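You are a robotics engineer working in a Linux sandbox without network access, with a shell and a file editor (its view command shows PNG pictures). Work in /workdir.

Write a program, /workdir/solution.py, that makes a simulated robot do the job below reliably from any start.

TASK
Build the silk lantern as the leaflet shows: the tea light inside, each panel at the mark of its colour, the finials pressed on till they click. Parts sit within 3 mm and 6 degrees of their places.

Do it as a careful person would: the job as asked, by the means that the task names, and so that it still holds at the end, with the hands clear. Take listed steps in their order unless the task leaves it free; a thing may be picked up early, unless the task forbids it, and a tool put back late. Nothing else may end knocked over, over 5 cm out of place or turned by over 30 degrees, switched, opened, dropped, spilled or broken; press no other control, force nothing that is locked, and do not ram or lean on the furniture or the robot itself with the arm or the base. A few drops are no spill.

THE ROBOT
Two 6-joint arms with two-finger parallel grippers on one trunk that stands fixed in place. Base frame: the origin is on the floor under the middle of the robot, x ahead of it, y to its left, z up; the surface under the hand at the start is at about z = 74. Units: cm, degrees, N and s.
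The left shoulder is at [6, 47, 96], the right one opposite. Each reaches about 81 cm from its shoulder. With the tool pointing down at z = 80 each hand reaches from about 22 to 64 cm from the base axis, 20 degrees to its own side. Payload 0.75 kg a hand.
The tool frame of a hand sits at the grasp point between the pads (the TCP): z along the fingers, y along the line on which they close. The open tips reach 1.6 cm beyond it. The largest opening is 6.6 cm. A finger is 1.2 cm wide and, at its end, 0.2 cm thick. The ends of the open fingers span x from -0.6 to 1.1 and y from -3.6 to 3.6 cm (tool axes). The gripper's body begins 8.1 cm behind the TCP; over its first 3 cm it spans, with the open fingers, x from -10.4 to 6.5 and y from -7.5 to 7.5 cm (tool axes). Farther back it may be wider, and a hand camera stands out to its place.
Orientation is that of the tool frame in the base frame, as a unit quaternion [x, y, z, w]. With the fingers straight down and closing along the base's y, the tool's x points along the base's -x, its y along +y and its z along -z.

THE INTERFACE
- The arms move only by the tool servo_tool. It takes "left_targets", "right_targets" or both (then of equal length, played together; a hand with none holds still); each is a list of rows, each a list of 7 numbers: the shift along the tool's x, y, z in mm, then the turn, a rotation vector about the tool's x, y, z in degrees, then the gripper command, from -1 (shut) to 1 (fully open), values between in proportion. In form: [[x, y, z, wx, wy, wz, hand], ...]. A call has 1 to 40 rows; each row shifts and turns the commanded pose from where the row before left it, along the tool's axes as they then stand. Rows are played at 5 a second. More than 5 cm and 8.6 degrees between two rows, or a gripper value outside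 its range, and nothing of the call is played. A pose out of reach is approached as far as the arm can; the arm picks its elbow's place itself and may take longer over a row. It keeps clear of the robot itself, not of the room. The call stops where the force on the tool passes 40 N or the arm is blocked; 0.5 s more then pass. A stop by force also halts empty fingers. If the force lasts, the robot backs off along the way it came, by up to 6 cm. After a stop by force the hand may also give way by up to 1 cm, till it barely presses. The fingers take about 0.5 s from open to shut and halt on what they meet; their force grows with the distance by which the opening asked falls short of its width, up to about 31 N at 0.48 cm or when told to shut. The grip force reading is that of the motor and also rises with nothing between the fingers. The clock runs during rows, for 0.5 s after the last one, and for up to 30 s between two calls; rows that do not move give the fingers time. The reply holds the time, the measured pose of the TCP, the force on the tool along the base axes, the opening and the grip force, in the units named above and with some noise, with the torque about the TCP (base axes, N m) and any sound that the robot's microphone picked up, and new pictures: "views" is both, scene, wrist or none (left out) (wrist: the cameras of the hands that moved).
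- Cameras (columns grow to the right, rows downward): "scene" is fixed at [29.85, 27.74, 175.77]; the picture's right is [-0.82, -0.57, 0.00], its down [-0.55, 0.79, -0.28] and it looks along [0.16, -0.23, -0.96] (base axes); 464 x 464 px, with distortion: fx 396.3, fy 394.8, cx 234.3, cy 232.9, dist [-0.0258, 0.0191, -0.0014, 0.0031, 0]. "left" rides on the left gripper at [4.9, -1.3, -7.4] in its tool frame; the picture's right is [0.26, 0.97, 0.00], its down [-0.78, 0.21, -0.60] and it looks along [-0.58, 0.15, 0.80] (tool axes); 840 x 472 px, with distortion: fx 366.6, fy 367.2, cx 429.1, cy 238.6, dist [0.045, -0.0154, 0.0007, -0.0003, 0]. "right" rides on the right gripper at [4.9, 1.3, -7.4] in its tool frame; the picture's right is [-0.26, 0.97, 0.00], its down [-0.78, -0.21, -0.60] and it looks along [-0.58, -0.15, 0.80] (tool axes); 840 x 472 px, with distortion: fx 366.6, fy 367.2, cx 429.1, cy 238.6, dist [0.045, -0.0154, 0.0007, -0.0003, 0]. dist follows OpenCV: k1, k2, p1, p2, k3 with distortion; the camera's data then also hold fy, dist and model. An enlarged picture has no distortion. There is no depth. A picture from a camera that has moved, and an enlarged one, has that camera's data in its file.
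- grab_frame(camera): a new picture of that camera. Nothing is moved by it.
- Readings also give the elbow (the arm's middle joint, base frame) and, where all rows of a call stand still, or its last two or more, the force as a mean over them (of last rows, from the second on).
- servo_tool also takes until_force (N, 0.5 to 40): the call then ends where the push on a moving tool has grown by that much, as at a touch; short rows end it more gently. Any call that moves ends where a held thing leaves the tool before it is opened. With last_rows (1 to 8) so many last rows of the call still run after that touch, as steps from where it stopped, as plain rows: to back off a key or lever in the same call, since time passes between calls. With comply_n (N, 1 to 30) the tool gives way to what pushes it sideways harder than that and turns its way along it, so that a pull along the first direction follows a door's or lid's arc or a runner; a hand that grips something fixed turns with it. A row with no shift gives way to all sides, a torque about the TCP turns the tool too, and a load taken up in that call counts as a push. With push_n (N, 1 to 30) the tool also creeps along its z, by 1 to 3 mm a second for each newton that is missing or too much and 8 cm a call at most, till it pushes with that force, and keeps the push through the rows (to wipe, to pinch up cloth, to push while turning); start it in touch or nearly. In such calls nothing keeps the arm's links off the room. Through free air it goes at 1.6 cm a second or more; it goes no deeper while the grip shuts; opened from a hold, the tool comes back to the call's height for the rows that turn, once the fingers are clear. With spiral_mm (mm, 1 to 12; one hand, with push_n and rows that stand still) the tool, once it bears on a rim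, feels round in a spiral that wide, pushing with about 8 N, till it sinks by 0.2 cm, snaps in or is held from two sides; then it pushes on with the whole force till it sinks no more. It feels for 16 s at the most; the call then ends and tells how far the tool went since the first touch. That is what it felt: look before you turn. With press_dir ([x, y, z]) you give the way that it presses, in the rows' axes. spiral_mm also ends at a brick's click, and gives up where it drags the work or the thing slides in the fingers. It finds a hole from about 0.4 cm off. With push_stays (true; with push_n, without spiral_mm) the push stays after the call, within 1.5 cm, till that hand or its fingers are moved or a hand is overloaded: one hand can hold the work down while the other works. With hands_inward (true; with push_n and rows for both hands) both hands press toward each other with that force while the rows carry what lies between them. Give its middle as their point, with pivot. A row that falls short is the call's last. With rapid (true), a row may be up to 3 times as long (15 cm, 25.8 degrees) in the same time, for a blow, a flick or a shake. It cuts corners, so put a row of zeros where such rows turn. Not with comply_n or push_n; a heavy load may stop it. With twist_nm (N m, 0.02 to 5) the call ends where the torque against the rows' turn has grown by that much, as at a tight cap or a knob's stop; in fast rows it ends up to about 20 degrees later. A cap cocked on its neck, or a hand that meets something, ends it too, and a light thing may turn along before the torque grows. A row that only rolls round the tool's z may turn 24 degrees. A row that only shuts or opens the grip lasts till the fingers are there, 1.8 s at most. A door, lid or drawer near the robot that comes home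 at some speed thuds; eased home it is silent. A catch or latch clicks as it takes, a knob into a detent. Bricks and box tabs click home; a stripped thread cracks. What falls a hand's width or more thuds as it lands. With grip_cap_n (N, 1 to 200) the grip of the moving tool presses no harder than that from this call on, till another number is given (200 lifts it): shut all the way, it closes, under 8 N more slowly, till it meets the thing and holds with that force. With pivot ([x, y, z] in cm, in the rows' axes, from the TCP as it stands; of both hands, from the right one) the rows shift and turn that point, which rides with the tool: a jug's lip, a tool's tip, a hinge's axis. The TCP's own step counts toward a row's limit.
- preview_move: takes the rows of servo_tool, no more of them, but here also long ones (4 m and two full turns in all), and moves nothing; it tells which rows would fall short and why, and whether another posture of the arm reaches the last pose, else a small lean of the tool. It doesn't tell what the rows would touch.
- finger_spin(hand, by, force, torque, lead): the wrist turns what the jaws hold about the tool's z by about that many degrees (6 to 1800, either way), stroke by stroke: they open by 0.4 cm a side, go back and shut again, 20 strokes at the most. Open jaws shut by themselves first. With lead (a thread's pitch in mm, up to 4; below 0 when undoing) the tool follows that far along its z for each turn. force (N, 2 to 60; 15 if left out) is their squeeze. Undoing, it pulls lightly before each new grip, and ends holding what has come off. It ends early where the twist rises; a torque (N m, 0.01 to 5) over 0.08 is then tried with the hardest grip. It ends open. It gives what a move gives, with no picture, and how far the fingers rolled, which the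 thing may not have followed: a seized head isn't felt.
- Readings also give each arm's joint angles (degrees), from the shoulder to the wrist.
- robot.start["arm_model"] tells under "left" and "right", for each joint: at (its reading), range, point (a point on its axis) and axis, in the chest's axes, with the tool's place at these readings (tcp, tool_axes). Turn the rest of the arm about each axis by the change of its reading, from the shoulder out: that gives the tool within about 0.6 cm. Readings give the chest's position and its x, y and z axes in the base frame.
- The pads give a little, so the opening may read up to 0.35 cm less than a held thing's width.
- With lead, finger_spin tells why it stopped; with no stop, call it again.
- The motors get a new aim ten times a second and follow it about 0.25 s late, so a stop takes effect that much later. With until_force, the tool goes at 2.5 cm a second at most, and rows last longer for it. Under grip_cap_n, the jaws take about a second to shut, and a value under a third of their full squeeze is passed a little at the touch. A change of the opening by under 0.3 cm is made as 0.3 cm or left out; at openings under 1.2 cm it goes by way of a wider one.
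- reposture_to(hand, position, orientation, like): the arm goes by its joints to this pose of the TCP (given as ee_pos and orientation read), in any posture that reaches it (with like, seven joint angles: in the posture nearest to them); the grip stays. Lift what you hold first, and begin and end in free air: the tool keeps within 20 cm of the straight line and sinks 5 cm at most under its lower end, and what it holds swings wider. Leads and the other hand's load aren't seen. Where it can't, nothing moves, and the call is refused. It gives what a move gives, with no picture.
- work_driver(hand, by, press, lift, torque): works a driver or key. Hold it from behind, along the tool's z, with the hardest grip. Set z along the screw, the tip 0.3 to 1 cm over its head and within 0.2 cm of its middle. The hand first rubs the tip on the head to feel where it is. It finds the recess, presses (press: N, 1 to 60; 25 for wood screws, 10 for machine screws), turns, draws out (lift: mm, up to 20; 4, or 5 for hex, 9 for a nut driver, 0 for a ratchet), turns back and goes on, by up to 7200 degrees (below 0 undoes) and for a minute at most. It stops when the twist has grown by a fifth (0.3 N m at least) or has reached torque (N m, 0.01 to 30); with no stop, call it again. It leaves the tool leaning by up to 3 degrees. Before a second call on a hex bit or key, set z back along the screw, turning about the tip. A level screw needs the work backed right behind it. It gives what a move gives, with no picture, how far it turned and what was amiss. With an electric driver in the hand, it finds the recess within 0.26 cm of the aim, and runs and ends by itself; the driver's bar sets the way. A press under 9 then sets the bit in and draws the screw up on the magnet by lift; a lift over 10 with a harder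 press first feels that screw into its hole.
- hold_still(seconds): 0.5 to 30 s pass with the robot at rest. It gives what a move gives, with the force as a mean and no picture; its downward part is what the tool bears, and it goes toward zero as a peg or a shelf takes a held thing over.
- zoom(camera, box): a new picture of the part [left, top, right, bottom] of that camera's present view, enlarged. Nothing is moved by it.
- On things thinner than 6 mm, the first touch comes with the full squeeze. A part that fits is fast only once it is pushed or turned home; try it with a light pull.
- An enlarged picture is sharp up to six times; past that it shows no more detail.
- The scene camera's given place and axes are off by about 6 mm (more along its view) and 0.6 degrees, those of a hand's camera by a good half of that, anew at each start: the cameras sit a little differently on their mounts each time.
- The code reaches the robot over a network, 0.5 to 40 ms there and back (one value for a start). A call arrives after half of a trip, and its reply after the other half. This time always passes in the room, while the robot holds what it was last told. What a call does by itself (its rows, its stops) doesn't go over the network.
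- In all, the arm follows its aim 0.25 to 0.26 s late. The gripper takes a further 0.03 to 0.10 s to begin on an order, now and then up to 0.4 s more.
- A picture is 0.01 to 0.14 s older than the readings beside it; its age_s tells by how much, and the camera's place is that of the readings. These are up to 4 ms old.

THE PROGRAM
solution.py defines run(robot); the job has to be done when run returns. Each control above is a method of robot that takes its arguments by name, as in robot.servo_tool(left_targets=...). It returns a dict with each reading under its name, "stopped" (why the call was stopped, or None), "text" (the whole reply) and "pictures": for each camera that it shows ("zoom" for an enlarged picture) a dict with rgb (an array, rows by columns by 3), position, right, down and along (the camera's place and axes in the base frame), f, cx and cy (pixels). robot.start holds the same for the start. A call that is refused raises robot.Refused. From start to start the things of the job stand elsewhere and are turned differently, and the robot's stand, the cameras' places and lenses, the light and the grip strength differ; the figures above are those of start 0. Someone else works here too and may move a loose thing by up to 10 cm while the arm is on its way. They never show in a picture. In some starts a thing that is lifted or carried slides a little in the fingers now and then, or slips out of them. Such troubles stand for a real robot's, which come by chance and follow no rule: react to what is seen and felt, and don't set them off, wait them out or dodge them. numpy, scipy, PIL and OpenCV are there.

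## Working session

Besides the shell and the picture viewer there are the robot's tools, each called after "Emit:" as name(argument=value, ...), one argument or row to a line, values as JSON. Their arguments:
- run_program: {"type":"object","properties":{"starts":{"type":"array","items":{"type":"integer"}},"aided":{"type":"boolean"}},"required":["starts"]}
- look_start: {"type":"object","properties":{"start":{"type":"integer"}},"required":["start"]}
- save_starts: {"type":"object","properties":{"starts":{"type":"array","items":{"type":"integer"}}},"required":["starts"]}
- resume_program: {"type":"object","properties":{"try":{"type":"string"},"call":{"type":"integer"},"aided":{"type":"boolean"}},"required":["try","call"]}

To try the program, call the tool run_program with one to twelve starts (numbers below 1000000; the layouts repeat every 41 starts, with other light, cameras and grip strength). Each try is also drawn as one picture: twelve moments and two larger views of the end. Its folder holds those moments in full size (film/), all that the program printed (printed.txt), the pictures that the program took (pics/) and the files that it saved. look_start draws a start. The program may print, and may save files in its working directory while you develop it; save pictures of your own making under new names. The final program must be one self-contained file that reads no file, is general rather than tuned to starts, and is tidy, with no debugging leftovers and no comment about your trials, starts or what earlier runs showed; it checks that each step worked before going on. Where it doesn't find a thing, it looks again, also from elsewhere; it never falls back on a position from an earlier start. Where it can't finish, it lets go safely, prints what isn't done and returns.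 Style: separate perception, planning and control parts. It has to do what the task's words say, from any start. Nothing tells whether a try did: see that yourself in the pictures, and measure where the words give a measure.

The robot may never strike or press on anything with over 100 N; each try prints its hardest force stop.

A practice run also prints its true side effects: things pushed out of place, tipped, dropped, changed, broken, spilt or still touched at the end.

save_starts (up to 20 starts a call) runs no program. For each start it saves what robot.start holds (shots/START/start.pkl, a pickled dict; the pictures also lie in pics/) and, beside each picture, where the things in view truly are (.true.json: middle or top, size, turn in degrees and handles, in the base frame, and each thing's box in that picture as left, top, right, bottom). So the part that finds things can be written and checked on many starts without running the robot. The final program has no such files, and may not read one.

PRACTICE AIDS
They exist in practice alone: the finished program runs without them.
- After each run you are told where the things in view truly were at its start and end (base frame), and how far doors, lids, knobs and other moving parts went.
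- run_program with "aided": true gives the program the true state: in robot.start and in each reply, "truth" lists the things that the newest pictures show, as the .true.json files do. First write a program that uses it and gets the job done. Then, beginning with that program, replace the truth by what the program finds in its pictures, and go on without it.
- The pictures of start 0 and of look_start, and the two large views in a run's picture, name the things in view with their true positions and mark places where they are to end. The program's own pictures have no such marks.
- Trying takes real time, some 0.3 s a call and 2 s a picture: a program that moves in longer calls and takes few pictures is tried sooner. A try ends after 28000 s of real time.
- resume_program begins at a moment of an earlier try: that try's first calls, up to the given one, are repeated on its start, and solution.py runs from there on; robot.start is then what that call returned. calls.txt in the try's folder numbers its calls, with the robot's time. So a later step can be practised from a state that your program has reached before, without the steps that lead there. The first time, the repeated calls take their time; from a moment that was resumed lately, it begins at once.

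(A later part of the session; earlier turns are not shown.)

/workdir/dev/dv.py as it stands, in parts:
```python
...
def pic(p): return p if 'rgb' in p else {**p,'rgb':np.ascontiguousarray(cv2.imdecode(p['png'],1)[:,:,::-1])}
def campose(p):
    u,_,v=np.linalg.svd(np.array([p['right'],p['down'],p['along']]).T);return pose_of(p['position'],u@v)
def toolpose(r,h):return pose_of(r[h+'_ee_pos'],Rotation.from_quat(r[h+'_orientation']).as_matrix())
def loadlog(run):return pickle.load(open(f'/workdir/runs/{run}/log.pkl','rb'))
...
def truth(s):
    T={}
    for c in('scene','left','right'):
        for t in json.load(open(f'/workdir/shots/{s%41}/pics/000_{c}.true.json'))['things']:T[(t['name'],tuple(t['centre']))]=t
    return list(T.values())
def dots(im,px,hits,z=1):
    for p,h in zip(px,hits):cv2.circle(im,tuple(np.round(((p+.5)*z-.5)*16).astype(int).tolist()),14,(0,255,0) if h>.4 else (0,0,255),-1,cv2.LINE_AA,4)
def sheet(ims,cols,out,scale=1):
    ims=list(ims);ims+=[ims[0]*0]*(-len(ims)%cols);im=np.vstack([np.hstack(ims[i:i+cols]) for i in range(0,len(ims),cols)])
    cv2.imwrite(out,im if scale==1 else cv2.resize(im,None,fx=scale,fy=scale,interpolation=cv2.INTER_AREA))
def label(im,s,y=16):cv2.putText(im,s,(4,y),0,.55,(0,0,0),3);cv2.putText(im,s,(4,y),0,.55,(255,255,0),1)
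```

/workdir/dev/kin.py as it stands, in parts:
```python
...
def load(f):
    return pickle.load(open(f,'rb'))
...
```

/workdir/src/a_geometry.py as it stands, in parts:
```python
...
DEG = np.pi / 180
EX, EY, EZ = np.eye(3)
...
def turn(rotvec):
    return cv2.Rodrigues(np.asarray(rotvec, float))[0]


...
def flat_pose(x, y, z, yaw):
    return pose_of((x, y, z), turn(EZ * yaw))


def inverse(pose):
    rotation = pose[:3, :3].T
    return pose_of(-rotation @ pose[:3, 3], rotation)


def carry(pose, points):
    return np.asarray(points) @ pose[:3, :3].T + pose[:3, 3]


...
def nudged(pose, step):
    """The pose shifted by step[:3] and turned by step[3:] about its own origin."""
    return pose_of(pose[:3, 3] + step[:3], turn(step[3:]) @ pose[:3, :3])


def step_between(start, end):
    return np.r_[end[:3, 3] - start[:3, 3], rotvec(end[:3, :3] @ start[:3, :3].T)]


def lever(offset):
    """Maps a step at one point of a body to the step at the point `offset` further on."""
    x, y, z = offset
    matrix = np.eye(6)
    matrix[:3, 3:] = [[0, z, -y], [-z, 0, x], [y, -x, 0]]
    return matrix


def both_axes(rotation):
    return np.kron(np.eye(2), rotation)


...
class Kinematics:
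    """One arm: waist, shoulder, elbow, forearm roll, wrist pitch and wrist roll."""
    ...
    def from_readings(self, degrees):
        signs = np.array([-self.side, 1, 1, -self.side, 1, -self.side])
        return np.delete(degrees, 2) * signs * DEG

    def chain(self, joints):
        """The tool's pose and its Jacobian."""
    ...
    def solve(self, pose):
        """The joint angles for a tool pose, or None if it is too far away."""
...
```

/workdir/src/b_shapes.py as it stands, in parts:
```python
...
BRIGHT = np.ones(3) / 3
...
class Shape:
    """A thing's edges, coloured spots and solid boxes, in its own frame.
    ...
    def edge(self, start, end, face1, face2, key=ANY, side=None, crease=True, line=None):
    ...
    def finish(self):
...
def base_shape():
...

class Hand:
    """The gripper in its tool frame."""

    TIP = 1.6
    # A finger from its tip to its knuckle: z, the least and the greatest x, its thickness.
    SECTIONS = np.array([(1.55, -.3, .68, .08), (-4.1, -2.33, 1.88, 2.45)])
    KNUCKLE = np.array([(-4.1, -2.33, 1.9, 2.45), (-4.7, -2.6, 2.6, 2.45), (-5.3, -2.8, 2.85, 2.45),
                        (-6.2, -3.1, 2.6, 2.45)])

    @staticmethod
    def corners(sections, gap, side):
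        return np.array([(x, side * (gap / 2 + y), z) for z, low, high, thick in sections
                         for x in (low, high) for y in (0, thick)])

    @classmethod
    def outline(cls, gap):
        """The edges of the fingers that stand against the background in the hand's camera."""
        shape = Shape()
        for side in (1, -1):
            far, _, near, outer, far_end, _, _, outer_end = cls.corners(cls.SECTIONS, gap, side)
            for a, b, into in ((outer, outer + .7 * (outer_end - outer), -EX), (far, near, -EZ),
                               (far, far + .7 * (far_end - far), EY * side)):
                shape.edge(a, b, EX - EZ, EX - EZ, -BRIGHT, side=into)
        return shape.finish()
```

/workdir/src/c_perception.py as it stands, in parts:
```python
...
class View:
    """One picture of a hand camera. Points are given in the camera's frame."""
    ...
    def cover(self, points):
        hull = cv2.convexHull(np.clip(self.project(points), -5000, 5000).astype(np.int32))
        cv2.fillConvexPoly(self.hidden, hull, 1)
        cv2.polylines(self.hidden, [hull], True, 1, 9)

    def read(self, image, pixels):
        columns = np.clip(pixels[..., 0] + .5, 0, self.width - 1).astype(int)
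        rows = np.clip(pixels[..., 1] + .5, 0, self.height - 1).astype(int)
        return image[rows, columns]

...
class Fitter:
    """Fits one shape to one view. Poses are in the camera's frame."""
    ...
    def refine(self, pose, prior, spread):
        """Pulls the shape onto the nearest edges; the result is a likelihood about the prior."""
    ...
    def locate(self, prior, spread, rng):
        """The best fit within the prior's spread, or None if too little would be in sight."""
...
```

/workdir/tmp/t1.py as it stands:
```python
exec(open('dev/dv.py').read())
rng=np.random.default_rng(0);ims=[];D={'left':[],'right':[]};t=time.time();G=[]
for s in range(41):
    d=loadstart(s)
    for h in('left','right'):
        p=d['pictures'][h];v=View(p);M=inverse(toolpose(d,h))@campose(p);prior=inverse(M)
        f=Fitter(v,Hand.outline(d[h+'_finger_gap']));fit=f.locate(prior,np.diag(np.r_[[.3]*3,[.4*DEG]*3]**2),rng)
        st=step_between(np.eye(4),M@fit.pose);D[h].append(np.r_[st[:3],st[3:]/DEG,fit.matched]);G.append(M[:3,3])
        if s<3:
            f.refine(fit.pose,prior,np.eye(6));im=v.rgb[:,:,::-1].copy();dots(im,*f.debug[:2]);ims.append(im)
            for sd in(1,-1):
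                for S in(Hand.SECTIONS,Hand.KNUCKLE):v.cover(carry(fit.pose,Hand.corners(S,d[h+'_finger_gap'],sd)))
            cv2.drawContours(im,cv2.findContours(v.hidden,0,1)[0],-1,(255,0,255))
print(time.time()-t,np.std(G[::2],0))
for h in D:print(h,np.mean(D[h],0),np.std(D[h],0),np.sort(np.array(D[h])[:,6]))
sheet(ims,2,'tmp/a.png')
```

```bash
cd /workdir; python3 - <<'EOF'
import re
s=open('src/b_shapes.py').read()
a=s.index('class Hand:')
s=s[:a]+'''class Hand:
    """The gripper in its tool frame."""

    TIP = 1.65
    PAD_MIDDLE = .25
    # A finger from its tip to its knuckle: z, the least and the greatest x, its thickness.
    SECTIONS = np.array([(TIP, -.2, .8, .2), (-4.1, -2.25, 2.0, 2.6)])
    KNUCKLE = np.array([(-4.1, -2.25, 2.0, 2.6), (-4.7, -2.5, 2.8, 2.6), (-5.3, -2.7, 3.05, 2.6),
                        (-6.2, -3.0, 2.8, 2.6)])
    # The edges of a finger that its camera sees, and the side on which the finger lies.
    EDGES = (((.789, .195, TIP), (1.646, 1.93, -2.5), -EX), ((-.15, 0, TIP), (.75, 0, TIP), -EZ),
             ((-.19, -.015, TIP), (-1.663, .389, -2.5), EY))

    @staticmethod
    def corners(sections, gap, side):
        return np.array([(x, side * (gap / 2 + y), z) for z, low, high, thick in sections
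                         for x in (low, high) for y in (0, thick)])

    @classmethod
    def outline(cls, gap):
        shape = Shape()
        for mirror in ((1, 1, 1), (1, -1, 1)):
            for start, end, into in cls.EDGES:
                shape.edge((start + EY * gap / 2) * mirror, (end + EY * gap / 2) * mirror,
                           EX - EZ, EX - EZ, -BRIGHT, side=into * mirror)
        return shape.finish()
'''
open('src/b_shapes.py','w').write(s)
EOF
python3 tmp/t1.py; cat > tmp/t3.py <<'EOF'
exec(open('dev/dv.py').read())
rng=np.random.default_rng(0);B=base_shape();out={};ims=[]
for run,s in(('009_start2',2),('009_start20',20)):
    L=loadlog(run);tb=[t for t in truth(s) if t['name']=='lantern base'][0];print(tb)
    for h,r in(('left',range(9,60)),('right',range(142,190))):
        for i in r:
            d=L[i][2]
            if h not in d['pictures']:continue
            W=flat_pose(*tb['centre'][:2],74,tb['yaw']*DEG)
            if s==2 and h=='right':
                if 147<=i<=150:continue
                if i>150:W=flat_pose(37.3,7.1,74,6*DEG)
            p=pic(d['pictures'][h]);v=View(p);C=campose(p);T=toolpose(d,h);M=inverse(T)@C
            mt=pickle.load(open('tmp/fingers.pkl','rb'))[1][(s,h)];Tc=inverse(M)@nudged(np.eye(4),mt)
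            for sd in(1,-1):
                for S in(Hand.SECTIONS,Hand.KNUCKLE):v.cover(carry(Tc,Hand.corners(S,d[h+'_finger_gap'],sd)))
            prior=inverse(C)@W
            A=lever(prior[:3,3]-Tc[:3,3]);S=A@np.diag(np.r_[[.7]*3,[3*DEG]*3]**2)@A.T
            f=Fitter(v,B);t=time.time();fit=f.locate(prior,S,rng)
            if fit is None:continue
            f.refine(fit.pose,prior,S);im=v.rgb[:,:,::-1].copy();dots(im,*f.debug[:2]);label(im,f'{s} {h} {i} m{fit.matched:.2f} seen {fit.seen:.0f}');ims.append(im)
            Tt=W@inverse(fit.pose)@Tc;e=step_between(T,Tt)
            print(s,h,i,T[:3,3].round(1),'m %.2f'%fit.matched,e[:3].round(2),(e[3:]/DEG).round(2),'tool',(T[:3,:3].T@e[3:]/DEG).round(2),'%.2f'%(time.time()-t))
            out[s,h,i]=dict(T=T,Tt=Tt,W=W,fit=tuple(fit),Tc=Tc,q=d[h+'_joint angles'],force=d[h+'_wrist_force'])
pickle.dump(out,open('tmp/cal.pkl','wb'))
sheet(ims[::9][:12],3,'tmp/a.png',.7)
EOF
python3 tmp/t3.py
```

```text
21.998926877975464 [0.049 0.045 0.021]
left [ 0.017  0.015  0.032 -0.024  0.008  0.086  0.966] [0.316 0.247 0.357 0.188 0.133 0.217 0.02 ] [0.911 0.915 0.939 0.939 0.94  0.944 0.944 0.946 0.949 0.95  0.951 0.952 0.957 0.957 0.962 0.963 0.964 0.965 0.967 0.968 0.968 0.968 0.969 0.969 0.977 0.977 0.978 0.978 0.98  0.982 0.984 0.984 0.986 0.988 0.988 0.989
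 0.989 0.991 0.991 0.993 0.993]
right [ 0.011  0.049  0.013  0.002 -0.001 -0.037  0.964] [0.272 0.195 0.322 0.217 0.219 0.198 0.023] [0.89  0.919 0.919 0.925 0.927 0.935 0.943 0.952 0.954 0.955 0.955 0.958 0.958 0.959 0.959 0.96  0.962 0.963 0.965 0.966 0.968 0.969 0.969 0.974 0.974 0.975 0.976 0.977 0.978 0.979 0.979 0.98  0.98  0.984 0.986 0.989
 0.99  0.99  0.99  0.991 0.992]
{'name': 'lantern base', 'centre': [46.8, 5.8, 80.3], 'size': [14.8, 14.8, 12.6], 'yaw': 14.0, 'tilt': 0, 'foot_top_z': [74.0, 86.6], 'box': [536, 29, 764, 175]}
2 left 10 [41.  34.3 94.8] m 0.68 [-0.09  0.05 -0.09] [ 0.43 -1.31 -1.44] tool [-1.03 -0.81  1.5 ] 0.29
2 left 11 [35.6 10.  95.6] m 0.83 [0.19 0.04 0.15] [ 0.47 -0.58 -1.2 ] tool [-0.16 -0.36  1.35] 0.42
2 left 12 [49.1 15.2 98.6] m 0.84 [-0.07 -0.31  0.13] [ 0.8  -0.76 -1.05] tool [-0.68  0.56  1.24] 0.45
2 left 14 [50.2 11.2 96.9] m 0.80 [-0.13 -0.23  0.11] [ 0.61 -0.67 -1.03] tool [-0.6   0.57  1.1 ] 0.51
2 left 15 [38.5 19.4 98. ] m 0.80 [-0.05 -0.16  0.16] [ 0.64 -0.66 -1.14] tool [-0.42  0.43  1.33] 0.44
2 left 16 [38.6 19.6 98. ] m 0.80 [-0.06 -0.15  0.14] [ 0.6  -0.69 -1.13] tool [-0.45  0.39  1.32] 0.42
2 left 17 [38.4 19.3 98. ] m 0.80 [-0.09 -0.14  0.15] [ 0.59 -0.69 -1.12] tool [-0.45  0.38  1.32] 0.44
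2 left 18 [42.  32.7 92.2] m 0.60 [0.21 0.17 1.22] [ 1.97  0.37 -0.95] tool [-1.13  1.49  1.19] 0.35
2 left 19 [37.3  6.  93.5] m 0.85 [0.17 0.09 0.07] [ 0.22 -0.58 -1.18] tool [-0.07 -0.49  1.24] 0.46
2 left 20 [44.8 11.  93.7] m 0.82 [-0.06 -0.22  0.09] [ 0.5  -0.62 -1.11] tool [-0.68  0.38  1.12] 0.42
2 left 21 [37.  25.2 94.8] m 0.79 [0.24 0.07 0.06] [ 0.42 -0.38 -1.2 ] tool [-0.41 -0.17  1.25] 0.44
2 left 22 [37.8 14.9 95.1] m 0.83 [0.19 0.   0.09] [ 0.43 -0.53 -1.19] tool [-0.39 -0.33  1.27] 0.52
2 left 23 [ 50.3  14.6 100.6] m 0.83 [-0.24 -0.14  0.14] [ 0.78 -0.79 -1.04] tool [-0.1   0.84  1.26] 0.46
2 left 24 [ 50.5  14.6 101. ] m 0.82 [-0.2  -0.18  0.16] [ 0.83 -0.74 -1.12] tool [-0.06  0.79  1.36] 0.45
2 left 25 [50.5 14.7 99.6] m 0.83 [-0.26 -0.22  0.16] [ 0.93 -0.85 -1.1 ] tool [-0.02  0.97  1.36] 0.42
2 left 26 [35.8 25.1 94.9] m 0.75 [ 0.23 -0.06  0.3 ] [ 0.81 -0.27 -1.27] tool [-0.51  0.03  1.44] 0.42
2 left 27 [45.  -0.2 97.9] m 0.83 [-0.03  0.28  0.03] [-0.03 -0.88 -0.98] tool [0.49 0.19 1.21] 0.47
2 left 28 [48.1  8.9 95.7] m 0.84 [-0.27  0.03  0.07] [ 0.43 -0.79 -1.13] tool [0.19 0.73 1.23] 0.53
2 left 29 [32.5 20.6 99.8] m 0.88 [-0.07  0.22  0.14] [ 0.29 -0.79 -1.04] tool [ 0.54 -0.6   1.07] 0.34
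2 left 30 [41.2  2.1 94.1] m 0.84 [-0.08  0.25  0.03] [ 0.27 -0.82 -1.17] tool [0.45 0.05 1.38] 0.52
2 left 31 [33.1  5.9 97.4] m 0.81 [0.15 0.11 0.17] [ 0.31 -0.51 -1.26] tool [ 0.28 -0.36  1.32] 0.39
2 left 32 [33.3  6.3 97.4] m 0.83 [0.16 0.09 0.2 ] [ 0.33 -0.49 -1.25] tool [ 0.26 -0.36  1.31] 0.30
2 left 33 [32.9  6.  97.4] m 0.82 [0.19 0.1  0.24] [ 0.35 -0.39 -1.24] tool [ 0.18 -0.28  1.3 ] 0.37
2 left 34 [40.3 24.4 96.9] m 0.87 [ 0.44 -0.09  0.79] [ 1.18  0.68 -0.97] tool [-1.31  0.11  1.04] 0.34
2 left 35 [48.  10.4 93.4] m 0.85 [-0.29 -0.03  0.04] [ 0.58 -0.8  -1.21] tool [-0.18  0.75  1.36] 0.55
2 left 36 [43.8 16.2 94. ] m 0.83 [ 0.03 -0.19  0.09] [ 0.57 -0.68 -1.1 ] tool [-0.67  0.06  1.25] 0.37
2 left 37 [42.6 15.2 95. ] m 0.77 [-0.13  0.26  0.05] [ 0.33 -0.78 -1.31] tool [0.56 0.25 1.43] 0.41
2 left 38 [45.4  8.7 93.2] m 0.85 [-0.25 -0.21  0.08] [ 0.66 -0.86 -1.09] tool [-0.5   0.45  1.39] 0.43
2 left 39 [42.9  6.2 99.1] m 0.83 [0.16 0.13 0.04] [ 0.4  -0.6  -1.06] tool [-0.03 -0.34  1.23] 0.40
2 left 40 [43.1  6.1 99.4] m 0.83 [0.27 0.17 0.12] [ 0.23 -0.33 -1.13] tool [-0.12 -0.02  1.19] 0.35
2 left 41 [42.9  6.1 97.9] m 0.84 [0.25 0.13 0.09] [ 0.34 -0.36 -1.11] tool [-0.17 -0.14  1.19] 0.41
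2 left 42 [38.5 29.4 96.3] m 0.77 [0.19 0.01 0.51] [ 1.02 -0.19 -1.1 ] tool [-0.98 -0.    1.15] 0.34
2 left 43 [43.8 17.2 92.4] m 0.81 [-0.18 -0.13  0.11] [ 0.62 -0.8  -1.04] tool [-0.3   0.62  1.28] 0.35
2 right 143 [ 38.8 -30.6  98.3] m 0.85 [-0.29 -0.54  0.5 ] [ 1.52 -1.64 -0.59] tool [ 2.19 -0.47  0.55] 0.32
2 right 144 [48.  -3.2 95. ] m 0.83 [-0.25 -0.2   0.19] [ 1.62 -0.87  0.04] tool [ 1.33 -1.25  0.19] 0.53
2 right 145 [34.8 -6.9 99.3] m 0.81 [-0.89  0.25  0.09] [ 0.74  0.26 -0.43] tool [-0.57 -0.09  0.69] 0.49
2 right 146 [ 29.8 -31.5  93.8] m 0.75 [-0.69 -0.03  0.36] [ 0.17 -0.69 -1.09] tool [-0.   -1.05  0.78] 0.43
2 right 152 [47.9 -5.7 95.9] m 0.76 [-0.18 -0.2   0.24] [ 1.48 -1.08 -0.3 ] tool [ 1.48 -1.07  0.36] 0.47
2 right 153 [50.3 -7.5 95.7] m 0.74 [-0.19 -0.19  0.16] [ 1.48 -1.06  0.16] tool [ 1.26 -1.32 -0.06] 0.44
2 right 155 [44.6  0.3 98.1] m 0.83 [0.14 0.28 0.46] [ 2.5  -0.03  0.4 ] tool [2.4  0.67 0.45] 0.47
2 right 156 [40.1 -1.6 93.6] m 0.86 [-0.73  0.07  0.13] [ 1.06 -0.15 -0.24] tool [-0.74 -0.74  0.32] 0.46
2 right 157 [39.9 -1.9 93. ] m 0.82 [-0.51  0.27  0.31] [ 0.33  0.62 -0.33] tool [-0.57  0.31  0.43] 0.45
2 right 158 [39.8 -1.9 91.5] m 0.85 [-0.76  0.06  0.15] [ 1.03 -0.22 -0.24] tool [-0.69 -0.78  0.29] 0.51
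2 right 159 [ 27.2 -19.5  96.1] m 0.82 [-0.88  0.34  0.64] [ 0.66  0.63 -0.53] tool [-0.43  0.54  0.8 ] 0.42
2 right 160 [35.5  6.8 97.5] m 0.88 [-0.51  0.64  0.5 ] [1.52 0.99 0.13] tool [-0.03  1.79  0.33] 0.49
2 right 161 [42.1 -4.8 99.4] m 0.86 [-0.4  -0.19  0.15] [ 1.41 -0.82 -0.15] tool [ 0.59 -1.53  0.14] 0.44
2 right 162 [ 43.6 -25.1  96.3] m 0.82 [ 0.31 -0.08  0.2 ] [ 2.19 -1.4  -0.59] tool [2.4  1.09 0.35] 0.40
2 right 163 [35.4  6.  98.1] m 0.87 [-0.59  0.62  0.41] [1.51 0.99 0.23] tool [-0.2   1.8   0.16] 0.48
2 right 164 [44.6 -2.1 95.4] m 0.87 [-0.44 -0.21  0.2 ] [ 1.3  -0.88 -0.4 ] tool [ 0.53 -1.53  0.08] 0.44
2 right 165 [44.5 -2.2 95.3] m 0.88 [-0.45 -0.19  0.2 ] [ 1.32 -0.88 -0.42] tool [ 0.52 -1.55  0.08] 0.43
2 right 166 [44.8 -2.4 95.1] m 0.87 [-0.44 -0.2   0.17] [ 1.34 -0.9  -0.4 ] tool [ 0.53 -1.57  0.07] 0.46
2 right 167 [ 45.6 -19.9  97.5] m 0.85 [ 0.27 -0.16  0.2 ] [ 2.24 -1.08 -0.19] tool [ 2.49 -0.18  0.12] 0.31
2 right 168 [41.3 -3.1 96. ] m 0.89 [-0.59 -0.05  0.26] [ 0.97 -0.76 -0.58] tool [ 0.12 -1.33  0.25] 0.45
2 right 169 [ 41.4  -3.2 100. ] m 0.87 [-0.2  -0.16  0.15] [ 1.69 -0.61  0.39] tool [ 1.15 -1.44  0.03] 0.40
2 right 170 [ 38.5 -28.4  98. ] m 0.79 [ 0.26 -0.11  0.17] [ 2.22 -1.33 -0.56] tool [2.49 0.79 0.4 ] 0.40
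2 right 171 [39.4  1.  94.1] m 0.88 [-0.77  0.4   0.25] [ 1.07  0.42 -0.09] tool [-0.99  0.56  0.16] 0.46
2 right 172 [42.8 -5.8 97. ] m 0.84 [-0.19 -0.18  0.21] [ 1.8  -0.81  0.02] tool [ 1.43 -1.33  0.29] 0.45
2 right 173 [42.8 -6.  98.2] m 0.83 [-0.18 -0.16  0.21] [ 1.74 -0.8   0.02] tool [ 1.4  -1.27  0.29] 0.45
2 right 174 [42.7 -6.2 97.4] m 0.83 [-0.17 -0.19  0.22] [ 1.79 -0.79 -0.  ] tool [ 1.41 -1.31  0.32] 0.43
2 right 176 [42.1 -3.5 92.6] m 0.81 [-0.32 -0.18  0.14] [ 1.65 -0.74 -0.06] tool [ 0.99 -1.48  0.32] 0.50
{'name': 'lantern base', 'centre': [46.8, 2.7, 80.3], 'size': [14.8, 14.8, 12.6], 'yaw': 31.0, 'tilt': 0, 'foot_top_z': [74.0, 86.6]}
20 left 10 [41.4 33.4 95.1] m 0.44 [-0.47 -0.33 -0.08] [-3.06  1.97 -0.19] tool [ 3.63 -0.22 -0.05] 0.37
20 left 11 [35.6  6.5 95.6] m 0.82 [ 0.13 -0.25 -0.51] [-0.84 -1.51 -3.75] tool [ 1.47 -0.03  3.86] 0.48
20 left 12 [49.1 12.1 98.9] m 0.80 [ 0.17 -0.91 -0.41] [-0.19 -1.69 -3.78] tool [-0.97 -0.77  3.95] 0.43
20 left 14 [38.3 16.5 97.6] m 0.76 [ 0.22 -0.86 -0.43] [-0.56 -1.79 -3.77] tool [-0.95 -1.06  3.96] 0.35
20 left 15 [43.1 10.1 92.6] m 0.87 [ 0.25 -0.71 -0.59] [-0.77 -1.48 -3.84] tool [-0.31 -1.54  3.89] 0.45
20 left 16 [43.2 10.1 92.6] m 0.86 [ 0.24 -0.69 -0.59] [-0.73 -1.46 -3.88] tool [-0.33 -1.49  3.92] 0.49
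20 left 17 [42.8  9.8 92.6] m 0.86 [ 0.25 -0.7  -0.59] [-0.81 -1.39 -3.87] tool [-0.25 -1.51  3.9 ] 0.51
20 left 18 [36.5 25.5 92.8] m 0.79 [-0.08  0.33 -0.15] [-0.78 -1.55 -3.6 ] tool [ 1.33 -0.45  3.75] 0.42
20 left 19 [44.9  8.2 93.9] m 0.82 [-0.01 -0.68 -0.78] [-1.11 -1.01 -3.94] tool [-0.81 -1.23  3.95] 0.56
20 left 20 [38.  11.8 93.5] m 0.82 [ 0.18 -0.31 -0.67] [-1.1  -1.6  -3.78] tool [ 1.07 -1.16  3.95] 0.44
20 left 21 [38.5 27.8 96.2] m 0.79 [ 0.51 -0.44  0.02] [ 0.2  -0.69 -3.82] tool [-0.13 -1.02  3.75] 0.40
20 left 22 [ 50.6  11.8 100.8] m 0.76 [-0.13 -0.76 -0.63] [ 0.06 -1.24 -3.88] tool [-1.66  0.26  3.71] 0.51
20 left 23 [48.   6.5 97.7] m 0.82 [-0.49 -0.72 -0.68] [ 0.05 -1.36 -3.92] tool [-0.91  1.16  3.88] 0.52
20 left 24 [48.1  6.1 98.3] m 0.81 [-0.48 -0.68 -0.69] [-0.1  -1.34 -3.91] tool [-1.04  1.13  3.84] 0.36
20 left 25 [48.   6.3 95.9] m 0.83 [-0.48 -0.68 -0.69] [-0.1  -1.24 -3.95] tool [-0.96  1.13  3.86] 0.40
20 left 26 [ 32.6  20.3 100. ] m 0.93 [1.23 0.17 1.63] [-1.43  3.49 -2.97] tool [-1.51  3.66  2.7 ] 0.27
20 left 27 [41.5 -1.2 94.4] m 0.79 [-0.5  -0.37 -0.7 ] [-0.47 -1.99 -3.66] tool [0.7  1.29 3.92] 0.46
20 left 28 [33.   2.9 97.1] m 0.79 [-0.07 -0.18 -0.56] [-0.45 -0.84 -4.06] tool [1.7  0.17 3.81] 0.40
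20 left 29 [40.4 24.3 96.9] m 0.80 [ 0.52 -0.26  0.41] [ 0.4   0.1  -3.56] tool [-0.25  0.11  3.58] 0.26
20 left 30 [47.9  7.3 93.4] m 0.84 [-0.28 -0.86 -0.64] [ 0.43 -1.01 -3.93] tool [-1.39  0.51  3.8 ] 0.38
20 left 31 [43.5 13.4 93.7] m 0.80 [ 0.36 -0.64 -0.57] [-0.79 -1.66 -3.74] tool [-0.18 -1.47  3.89] 0.35
20 left 32 [43.7 13.8 93.8] m 0.80 [ 0.34 -0.63 -0.56] [-0.77 -1.64 -3.78] tool [-0.19 -1.46  3.93] 0.35
20 left 33 [43.4 13.4 93.9] m 0.80 [ 0.37 -0.65 -0.55] [-0.75 -1.6  -3.77] tool [-0.15 -1.38  3.93] 0.35
20 left 34 [42.7 14.9 95.1] m 0.76 [-0.41 -0.51 -0.66] [ 0.31 -1.86 -3.92] tool [0.94 1.09 4.11] 0.28
20 left 35 [43.2  3.5 99.4] m 0.81 [-0.04 -0.22 -0.6 ] [-0.86 -2.05 -3.44] tool [1.44 0.34 3.82] 0.42
20 left 36 [39.6  6.7 96.6] m 0.81 [ 0.15 -0.44 -0.68] [-1.18 -1.24 -3.88] tool [ 0.71 -1.4   3.93] 0.50
20 left 37 [43.3 35.8 91.4] m 0.74 [ 0.67 -0.38 -0.31] [ 0.49 -2.32 -3.37] tool [-1.29 -0.32  3.9 ] 0.44
20 left 38 [37.3  1.3 96.4] m 0.84 [-0.27 -0.19 -0.7 ] [-0.96 -1.96 -3.73] tool [1.6  0.58 3.97] 0.50
20 left 39 [46.2  1.3 93.8] m 0.83 [-0.59 -0.54 -0.8 ] [-0.11 -0.98 -4.01] tool [-1.06  1.19  3.81] 0.53
20 left 40 [46.5  1.4 94. ] m 0.84 [-0.56 -0.54 -0.79] [-0.11 -1.01 -4.03] tool [-1.07  1.23  3.82] 0.50
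20 left 41 [46.5  1.5 92. ] m 0.83 [-0.61 -0.51 -0.81] [-0.1  -0.97 -4.03] tool [-0.98  1.27  3.83] 0.56
20 left 42 [48.2 31.8 99.6] m 0.80 [ 0.37 -0.59 -0.12] [ 0.48 -1.25 -3.98] tool [-1.37  0.18  3.96] 0.43
20 left 43 [41.9  1.9 95.5] m 0.80 [-0.21 -0.23 -0.78] [-1.51 -2.14 -3.35] tool [ 1.48 -0.22  3.98] 0.46
20 right 143 [ 32.4 -34.7  94.4] m 0.76 [-0.55 -0.11  0.06] [-3.12 -0.44 -0.78] tool [ 3.18 -0.6   0.23] 0.42
20 right 144 [44.5 -6.2 92.2] m 0.84 [-0.19  0.46  0.03] [-1.52 -2.3  -1.4 ] tool [2.97 0.71 0.48] 0.53
20 right 145 [40.3 -8.8 90. ] m 0.76 [-0.1   0.7   0.29] [-0.72 -3.01 -0.85] tool [ 3.02 -0.89  0.61] 0.50
20 right 147 [ 50.4 -10.9  94.7] m 0.84 [-0.07  0.36  0.26] [-2.14 -2.73 -2.1 ] tool [2.61 2.69 1.56] 0.46
20 right 148 [48.7 -9.3 98.8] m 0.84 [-0.    0.38 -0.05] [-2.14 -2.26 -2.66] tool [0.05 3.52 2.09] 0.48
20 right 149 [48.7 -9.2 98.8] m 0.84 [ 0.01  0.36 -0.07] [-2.05 -2.21 -2.65] tool [0.1  3.43 2.09] 0.44
20 right 150 [48.8 -9.6 98.3] m 0.84 [ 0.01  0.35 -0.05] [-2.15 -2.25 -2.61] tool [0.04 3.5  2.07] 0.42
20 right 152 [44.7 -2.9 97. ] m 0.86 [-0.11  0.66  0.28] [-0.5  -2.44 -1.52] tool [-1.48  2.41  0.69] 0.50
20 right 153 [40.2 -5.1 92.4] m 0.83 [-0.06  0.51  0.1 ] [-1.56 -2.81 -1.69] tool [ 3.03 -1.53  1.27] 0.45
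20 right 154 [ 29.  -22.3  95.4] m 0.79 [-0.14  0.59  0.18] [-1.37 -1.86 -0.77] tool [ 0.84 -2.28  0.01] 0.40
20 right 155 [51.1 -8.8 95.9] m 0.84 [-0.07  0.3   0.01] [-1.94 -2.44 -2.68] tool [1.12 3.36 2.09] 0.45
20 right 156 [35.8  3.7 94.2] m 0.81 [-0.11  0.62 -0.08] [-1.23 -1.97 -1.75] tool [-1.37 -2.38  0.98] 0.51
20 right 157 [35.6  3.8 95.9] m 0.80 [-0.    0.6   0.07] [-1.08 -1.5  -1.84] tool [-1.11 -2.06  1.15] 0.47
20 right 158 [35.6  3.6 94.8] m 0.81 [-0.11  0.64 -0.07] [-1.22 -2.01 -1.77] tool [-1.43 -2.39  0.94] 0.52
20 right 159 [ 41.3 -15.3  98.4] m 0.85 [0.08 0.64 0.44] [-0.69 -3.04 -1.2 ] tool [-1.71  2.6   1.21] 0.51
20 right 160 [ 41.7  -8.5 100. ] m 0.84 [0.03 0.39 0.09] [-1.74 -2.72 -2.2 ] tool [3.31 1.29 1.62] 0.52
20 right 161 [34.5 -6.  93.5] m 0.85 [-0.15  0.9   0.33] [-0.07 -2.97 -0.81] tool [ 1.35 -2.68  0.69] 0.46
20 right 162 [ 45.6 -27.9  95.9] m 0.82 [-0.18  0.09 -0.05] [-2.46 -1.5  -1.27] tool [-2.    2.31  0.74] 0.42
20 right 163 [35.4  2.5 96.9] m 0.81 [0.07 0.59 0.14] [-1.12 -1.67 -2.05] tool [-0.92 -2.3   1.45] 0.46
20 right 164 [42.9  3.9 91.2] m 0.87 [-0.09  0.62  0.05] [-0.95 -2.15 -2.05] tool [-2.57 -1.19  1.29] 0.54
20 right 165 [42.9  4.  90.2] m 0.87 [-0.11  0.62  0.02] [-0.98 -2.2  -1.98] tool [-2.59 -1.2   1.24] 0.53
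20 right 166 [43.   3.6 89.5] m 0.88 [-0.08  0.65  0.05] [-0.96 -2.21 -1.94] tool [-2.58 -1.18  1.24] 0.54
20 right 167 [ 44.  -19.9  94.6] m 0.82 [0.04 0.23 0.18] [-2.33 -2.72 -1.45] tool [-0.86  3.44  1.53] 0.47
20 right 168 [48.  -3.3 92.3] m 0.87 [-0.02  0.47  0.24] [-1.07 -3.   -2.09] tool [1.79 2.93 1.66] 0.54
20 right 169 [44.6 -5.5 92. ] m 0.85 [-0.09  0.31 -0.2 ] [-2.48 -2.38 -2.12] tool [3.37 1.3  1.81] 0.52
20 right 170 [ 32.  -15.3  95.8] m 0.85 [0.02 0.67 0.67] [-1.06 -2.21 -1.09] tool [-0.04 -2.49  1.01] 0.40
20 right 171 [36.6  6.  99.5] m 0.83 [0.1  0.67 0.35] [-0.15 -1.88 -2.69] tool [-2.39 -0.69  2.15] 0.44
20 right 172 [41.1 -6.  93.2] m 0.83 [-0.12  0.34 -0.25] [-2.5  -2.29 -1.84] tool [3.58 0.13 1.44] 0.49
20 right 173 [41.2 -6.  94.2] m 0.83 [-0.13  0.31 -0.23] [-2.46 -2.2  -1.87] tool [3.52 0.16 1.41] 0.51
20 right 174 [41.1 -6.1 93.9] m 0.83 [-0.17  0.32 -0.22] [-2.58 -2.26 -1.89] tool [3.62 0.21 1.47] 0.61
20 right 175 [ 44.1 -19.2  95.4] m 0.81 [0.04 0.27 0.07] [-2.21 -2.58 -1.6 ] tool [-1.7   2.93  1.62] 0.63
20 right 176 [40.8 -4.4 97.3] m 0.87 [-0.03  0.49  0.02] [-1.88 -2.89 -2.55] tool [ 2.93 -1.99  2.43] 0.46
```

View /workdir/tmp/a.png

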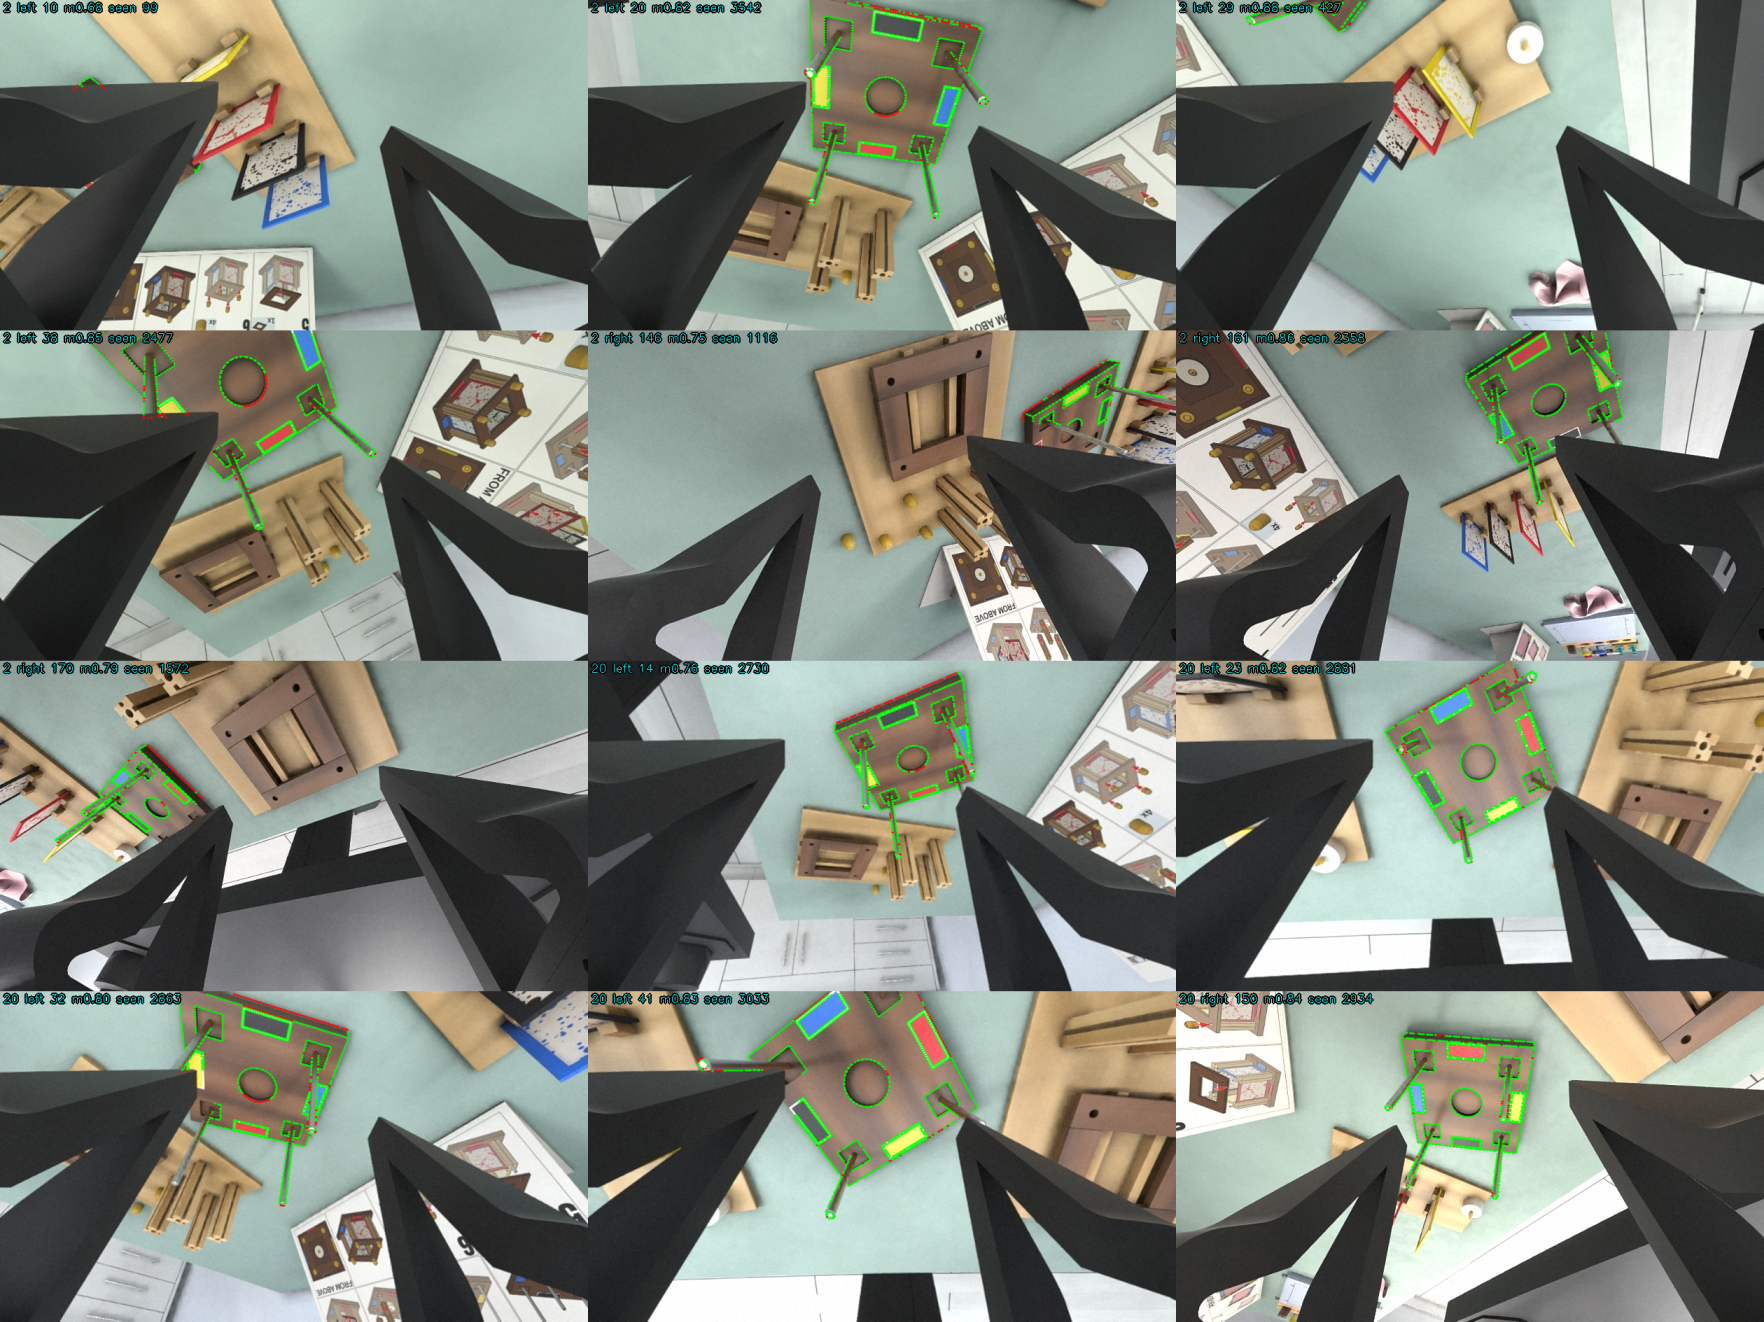

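```bash
cd /workdir; cat > tmp/t4.py <<'EOF'
exec(open('dev/dv.py').read())
out=pickle.load(open('tmp/cal.pkl','rb'))
logs={2:loadlog('009_start2'),20:loadlog('009_start20')}
def torque(K,q):
    # gravity torque proxy: masses at elbow, wrist, hand
    pose,J=K.chain(q);tau=np.zeros(6)
    rotation,point,axes,points=np.eye(3),K.shoulder,[],[]
    for angle,axis,link in zip(q,K.AXES,K.LINKS):
        axes.append(rotation@axis);points.append(point);rotation=rotation@turn(axis*angle);point=point+rotation@link
    pts=[(points[1]+points[2])/2,(points[2]+points[4])/2,carry(pose,(0,0,-12))];ms=[.8,.7,1.];first=[1,3,5]
    for p,m,f in zip(pts,ms,first):
        for j in range(f+1):tau[j]+=np.cross(p-points[j],-EZ*m)@axes[j]/10
    return tau
for s in(2,20):
  for h in('left','right'):
    K=Kinematics(h);items=[(k,o) for k,o in out.items() if k[:2]==(s,h) and o['fit'][3]>1400 and not(s==2 and h=='right' and k[2]<150)]
    for model in('q','q+rot','q+sag','q+sag+bl','q+sag+bl+geo'):
        rows=[];ys=[];Ws=[]
        for k,o in items:
            T=o['T'];q=K.from_readings(o['q']);J=K.chain(q)[1];e=step_between(T,o['Tt'])
            prev=K.from_readings(logs[s][k[2]-1][2][h+'_joint angles']);tau=torque(K,q)
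            Wb=lever(T[:3,3]-o['W'][:3,3])[:,[0,1,5]]
            cols=[J*2*DEG,both_axes(T[:3,:3])*np.r_[[.15]*3,[(2 if 'rot' in model or 1 else .3)*DEG]*3] if model!='q' else both_axes(T[:3,:3])*np.r_[[.15]*3,[.3*DEG]*3],Wb*[.05,.05,.4*DEG]]
            if 'sag' in model:cols.append((J*tau)[:,[1,2,3,4]]*.5*DEG)
            if 'bl' in model:cols.append(J*np.tanh((q-prev)/(.5*DEG))*.3*DEG)
            if 'geo' in model:cols.append(lever(T[:3,3]-K.shoulder)*np.r_[[.3]*3,[.5*DEG]*3])
            rows.append(np.hstack(cols));ys.append(e)
        A=np.array(rows);y=np.array(ys);sg=np.r_[[.05]*3,[.15*DEG]*3]
        A2=(A/sg[:,None]).reshape(-1,A.shape[2]);x=np.linalg.solve(A2.T@A2+np.eye(A.shape[2]),A2.T@(y/sg).ravel());r=(y-A@x)/np.r_[1,1,1,DEG,DEG,DEG]
        print(s,h,'%-13s'%model,len(y),'res',r.std(0).round(2),'dq',(x[:6]*2).round(1),'m',(x[6:9]*.15).round(2),(x[9:12]*(2 if model!='q' else .3)).round(1),'rest',(x[15:19]*.5).round(2),(x[19:25]*.3).round(2),x[25:].round(1))
EOF
python3 tmp/t4.py
```

```text
2 left q             29 res [0.04 0.04 0.08 0.12 0.1  0.05] dq [-0.3 -0.   0.1  0.7 -0.3  0.7] m [-0.23 -0.06 -0.17] [-0.1  0.2  0. ] rest [] [] []
2 left q+rot         29 res [0.04 0.04 0.08 0.12 0.1  0.05] dq [-0.3 -0.   0.1  0.7 -0.3  0.5] m [-0.23 -0.06 -0.17] [-0.1  0.2  0.2] rest [] [] []
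2 left q+sag         29 res [0.04 0.03 0.08 0.12 0.11 0.05] dq [-0.3 -0.3  0.8  0.7 -0.2  0.5] m [-0.24 -0.06 -0.18] [-0.1  0.2  0.2] rest [ 0.03 -0.15 -0.29 -0.24] [] []
2 left q+sag+bl      29 res [0.04 0.03 0.08 0.12 0.1  0.05] dq [-0.3 -0.3  0.7  0.7 -0.2  0.5] m [-0.23 -0.06 -0.18] [-0.1  0.2  0.2] rest [ 0.03 -0.12 -0.29 -0.33] [-0.01 -0.   -0.01  0.   -0.02 -0.01] []
2 left q+sag+bl+geo  29 res [0.04 0.03 0.07 0.11 0.11 0.04] dq [-0.2 -0.2  0.9  0.5 -0.4  0.5] m [-0.24 -0.07 -0.1 ] [-0.1  0.2  0.2] rest [ 0.   -0.18 -0.42 -0.21] [-0.    0.    0.   -0.   -0.   -0.03] [-0.1  0.4  0.8  0.8  0.2 -0. ]
2 right q             20 res [0.05 0.06 0.04 0.15 0.18 0.06] dq [ 0.  -0.3  0.4  1.2 -1.3 -0.3] m [ 0.47  0.07 -0.04] [ 0.8  0.3 -0. ] rest [] [] []
2 right q+rot         20 res [0.05 0.06 0.04 0.15 0.18 0.06] dq [ 0.  -0.3  0.4  1.2 -1.3 -0.2] m [ 0.47  0.07 -0.04] [ 0.8  0.3 -0.1] rest [] [] []
2 right q+sag         20 res [0.06 0.06 0.04 0.16 0.17 0.06] dq [ 0.  -0.8  1.   1.2 -1.3 -0.1] m [0.47 0.07 0.03] [ 0.8  0.3 -0.1] rest [ 0.04 -0.12  0.32  0.03] [] []
2 right q+sag+bl      20 res [0.05 0.06 0.04 0.16 0.18 0.06] dq [-0.  -0.9  1.2  1.2 -1.3 -0.1] m [0.46 0.07 0.05] [ 0.8  0.3 -0.1] rest [ 0.04 -0.15  0.29 -0.07] [ 0.02 -0.01 -0.03 -0.01  0.    0.02] []
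2 right q+sag+bl+geo  20 res [0.05 0.05 0.04 0.15 0.17 0.07] dq [-0.1 -0.1  0.5  1.  -1.3 -0.2] m [0.43 0.07 0.11] [ 0.8  0.3 -0.1] rest [ 0.   -0.13  0.2   0.02] [ 0.02  0.   -0.01 -0.01 -0.01  0.02] [-1.  -0.9  0.7  0.2  0.3 -0. ]
20 left q             27 res [0.04 0.04 0.09 0.13 0.08 0.04] dq [-0.5  0.4 -0.4  0.  -1.4  3.3] m [-0.34  0.2   0.56] [0.1 0.  0.1] rest [] [] []
20 left q+rot         27 res [0.04 0.04 0.09 0.13 0.08 0.04] dq [-0.5  0.4 -0.4  0.  -1.4  1.6] m [-0.34  0.2   0.56] [0.1 0.  1.7] rest [] [] []
20 left q+sag         27 res [0.04 0.05 0.09 0.13 0.08 0.04] dq [-0.5 -0.4  0.   0.1 -1.5  1.6] m [-0.34  0.19  0.65] [0.1 0.  1.6] rest [ 0.06 -0.06 -0.02  0.03] [] []
20 left q+sag+bl      27 res [0.04 0.05 0.08 0.13 0.08 0.04] dq [-0.5 -0.4  0.3  0.  -1.4  1.6] m [-0.35  0.2   0.66] [0.1 0.  1.7] rest [ 0.07 -0.11 -0.1  -0.12] [ 0.01 -0.01 -0.03 -0.02 -0.01 -0.03] []
20 left q+sag+bl+geo  27 res [0.03 0.04 0.06 0.12 0.1  0.04] dq [-0.4 -0.2  1.1 -0.3 -1.   1.6] m [-0.32  0.2   0.44] [ 0.1 -0.   1.8] rest [ 0.01 -0.5  -0.58 -0.17] [-0.01  0.02 -0.02  0.   -0.02 -0.03] [-1.1  1.4 -1.   1.2  0.4 -0. ]
20 right q             31 res [0.04 0.04 0.07 0.1  0.15 0.04] dq [ 1.3  0.3 -0.2 -3.3 -0.7  2.6] m [ 0.06  0.01 -0.22] [0.3 0.1 0.1] rest [] [] []
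20 right q+rot         31 res [0.04 0.04 0.07 0.1  0.15 0.05] dq [ 1.3  0.3 -0.2 -3.3 -0.7  1.3] m [ 0.06  0.01 -0.22] [0.3 0.1 1.4] rest [] [] []
20 right q+sag         31 res [0.04 0.04 0.07 0.1  0.15 0.05] dq [ 1.4  0.1  0.3 -3.3 -0.6  1.3] m [ 0.06  0.01 -0.19] [0.3 0.1 1.4] rest [ 0.02 -0.13  0.08 -0.01] [] []
20 right q+sag+bl      31 res [0.04 0.03 0.06 0.11 0.15 0.05] dq [ 1.4  0.   0.1 -3.3 -0.7  1.3] m [ 0.06  0.02 -0.21] [0.3 0.1 1.4] rest [ 0.03 -0.07  0.03  0.1 ] [-0.03 -0.01  0.03 -0.02  0.02  0.02] []
20 right q+sag+bl+geo  31 res [0.03 0.03 0.06 0.08 0.13 0.05] dq [ 1.  -0.4  0.3 -3.2 -0.8  1.4] m [ 0.06  0.02 -0.17] [0.3 0.1 1.3] rest [ 0.01 -0.1  -0.16 -0.02] [-0.02 -0.01  0.01 -0.01  0.01  0.02] [-0.6  0.9  0.5 -1.2  0.8  0.1]
```

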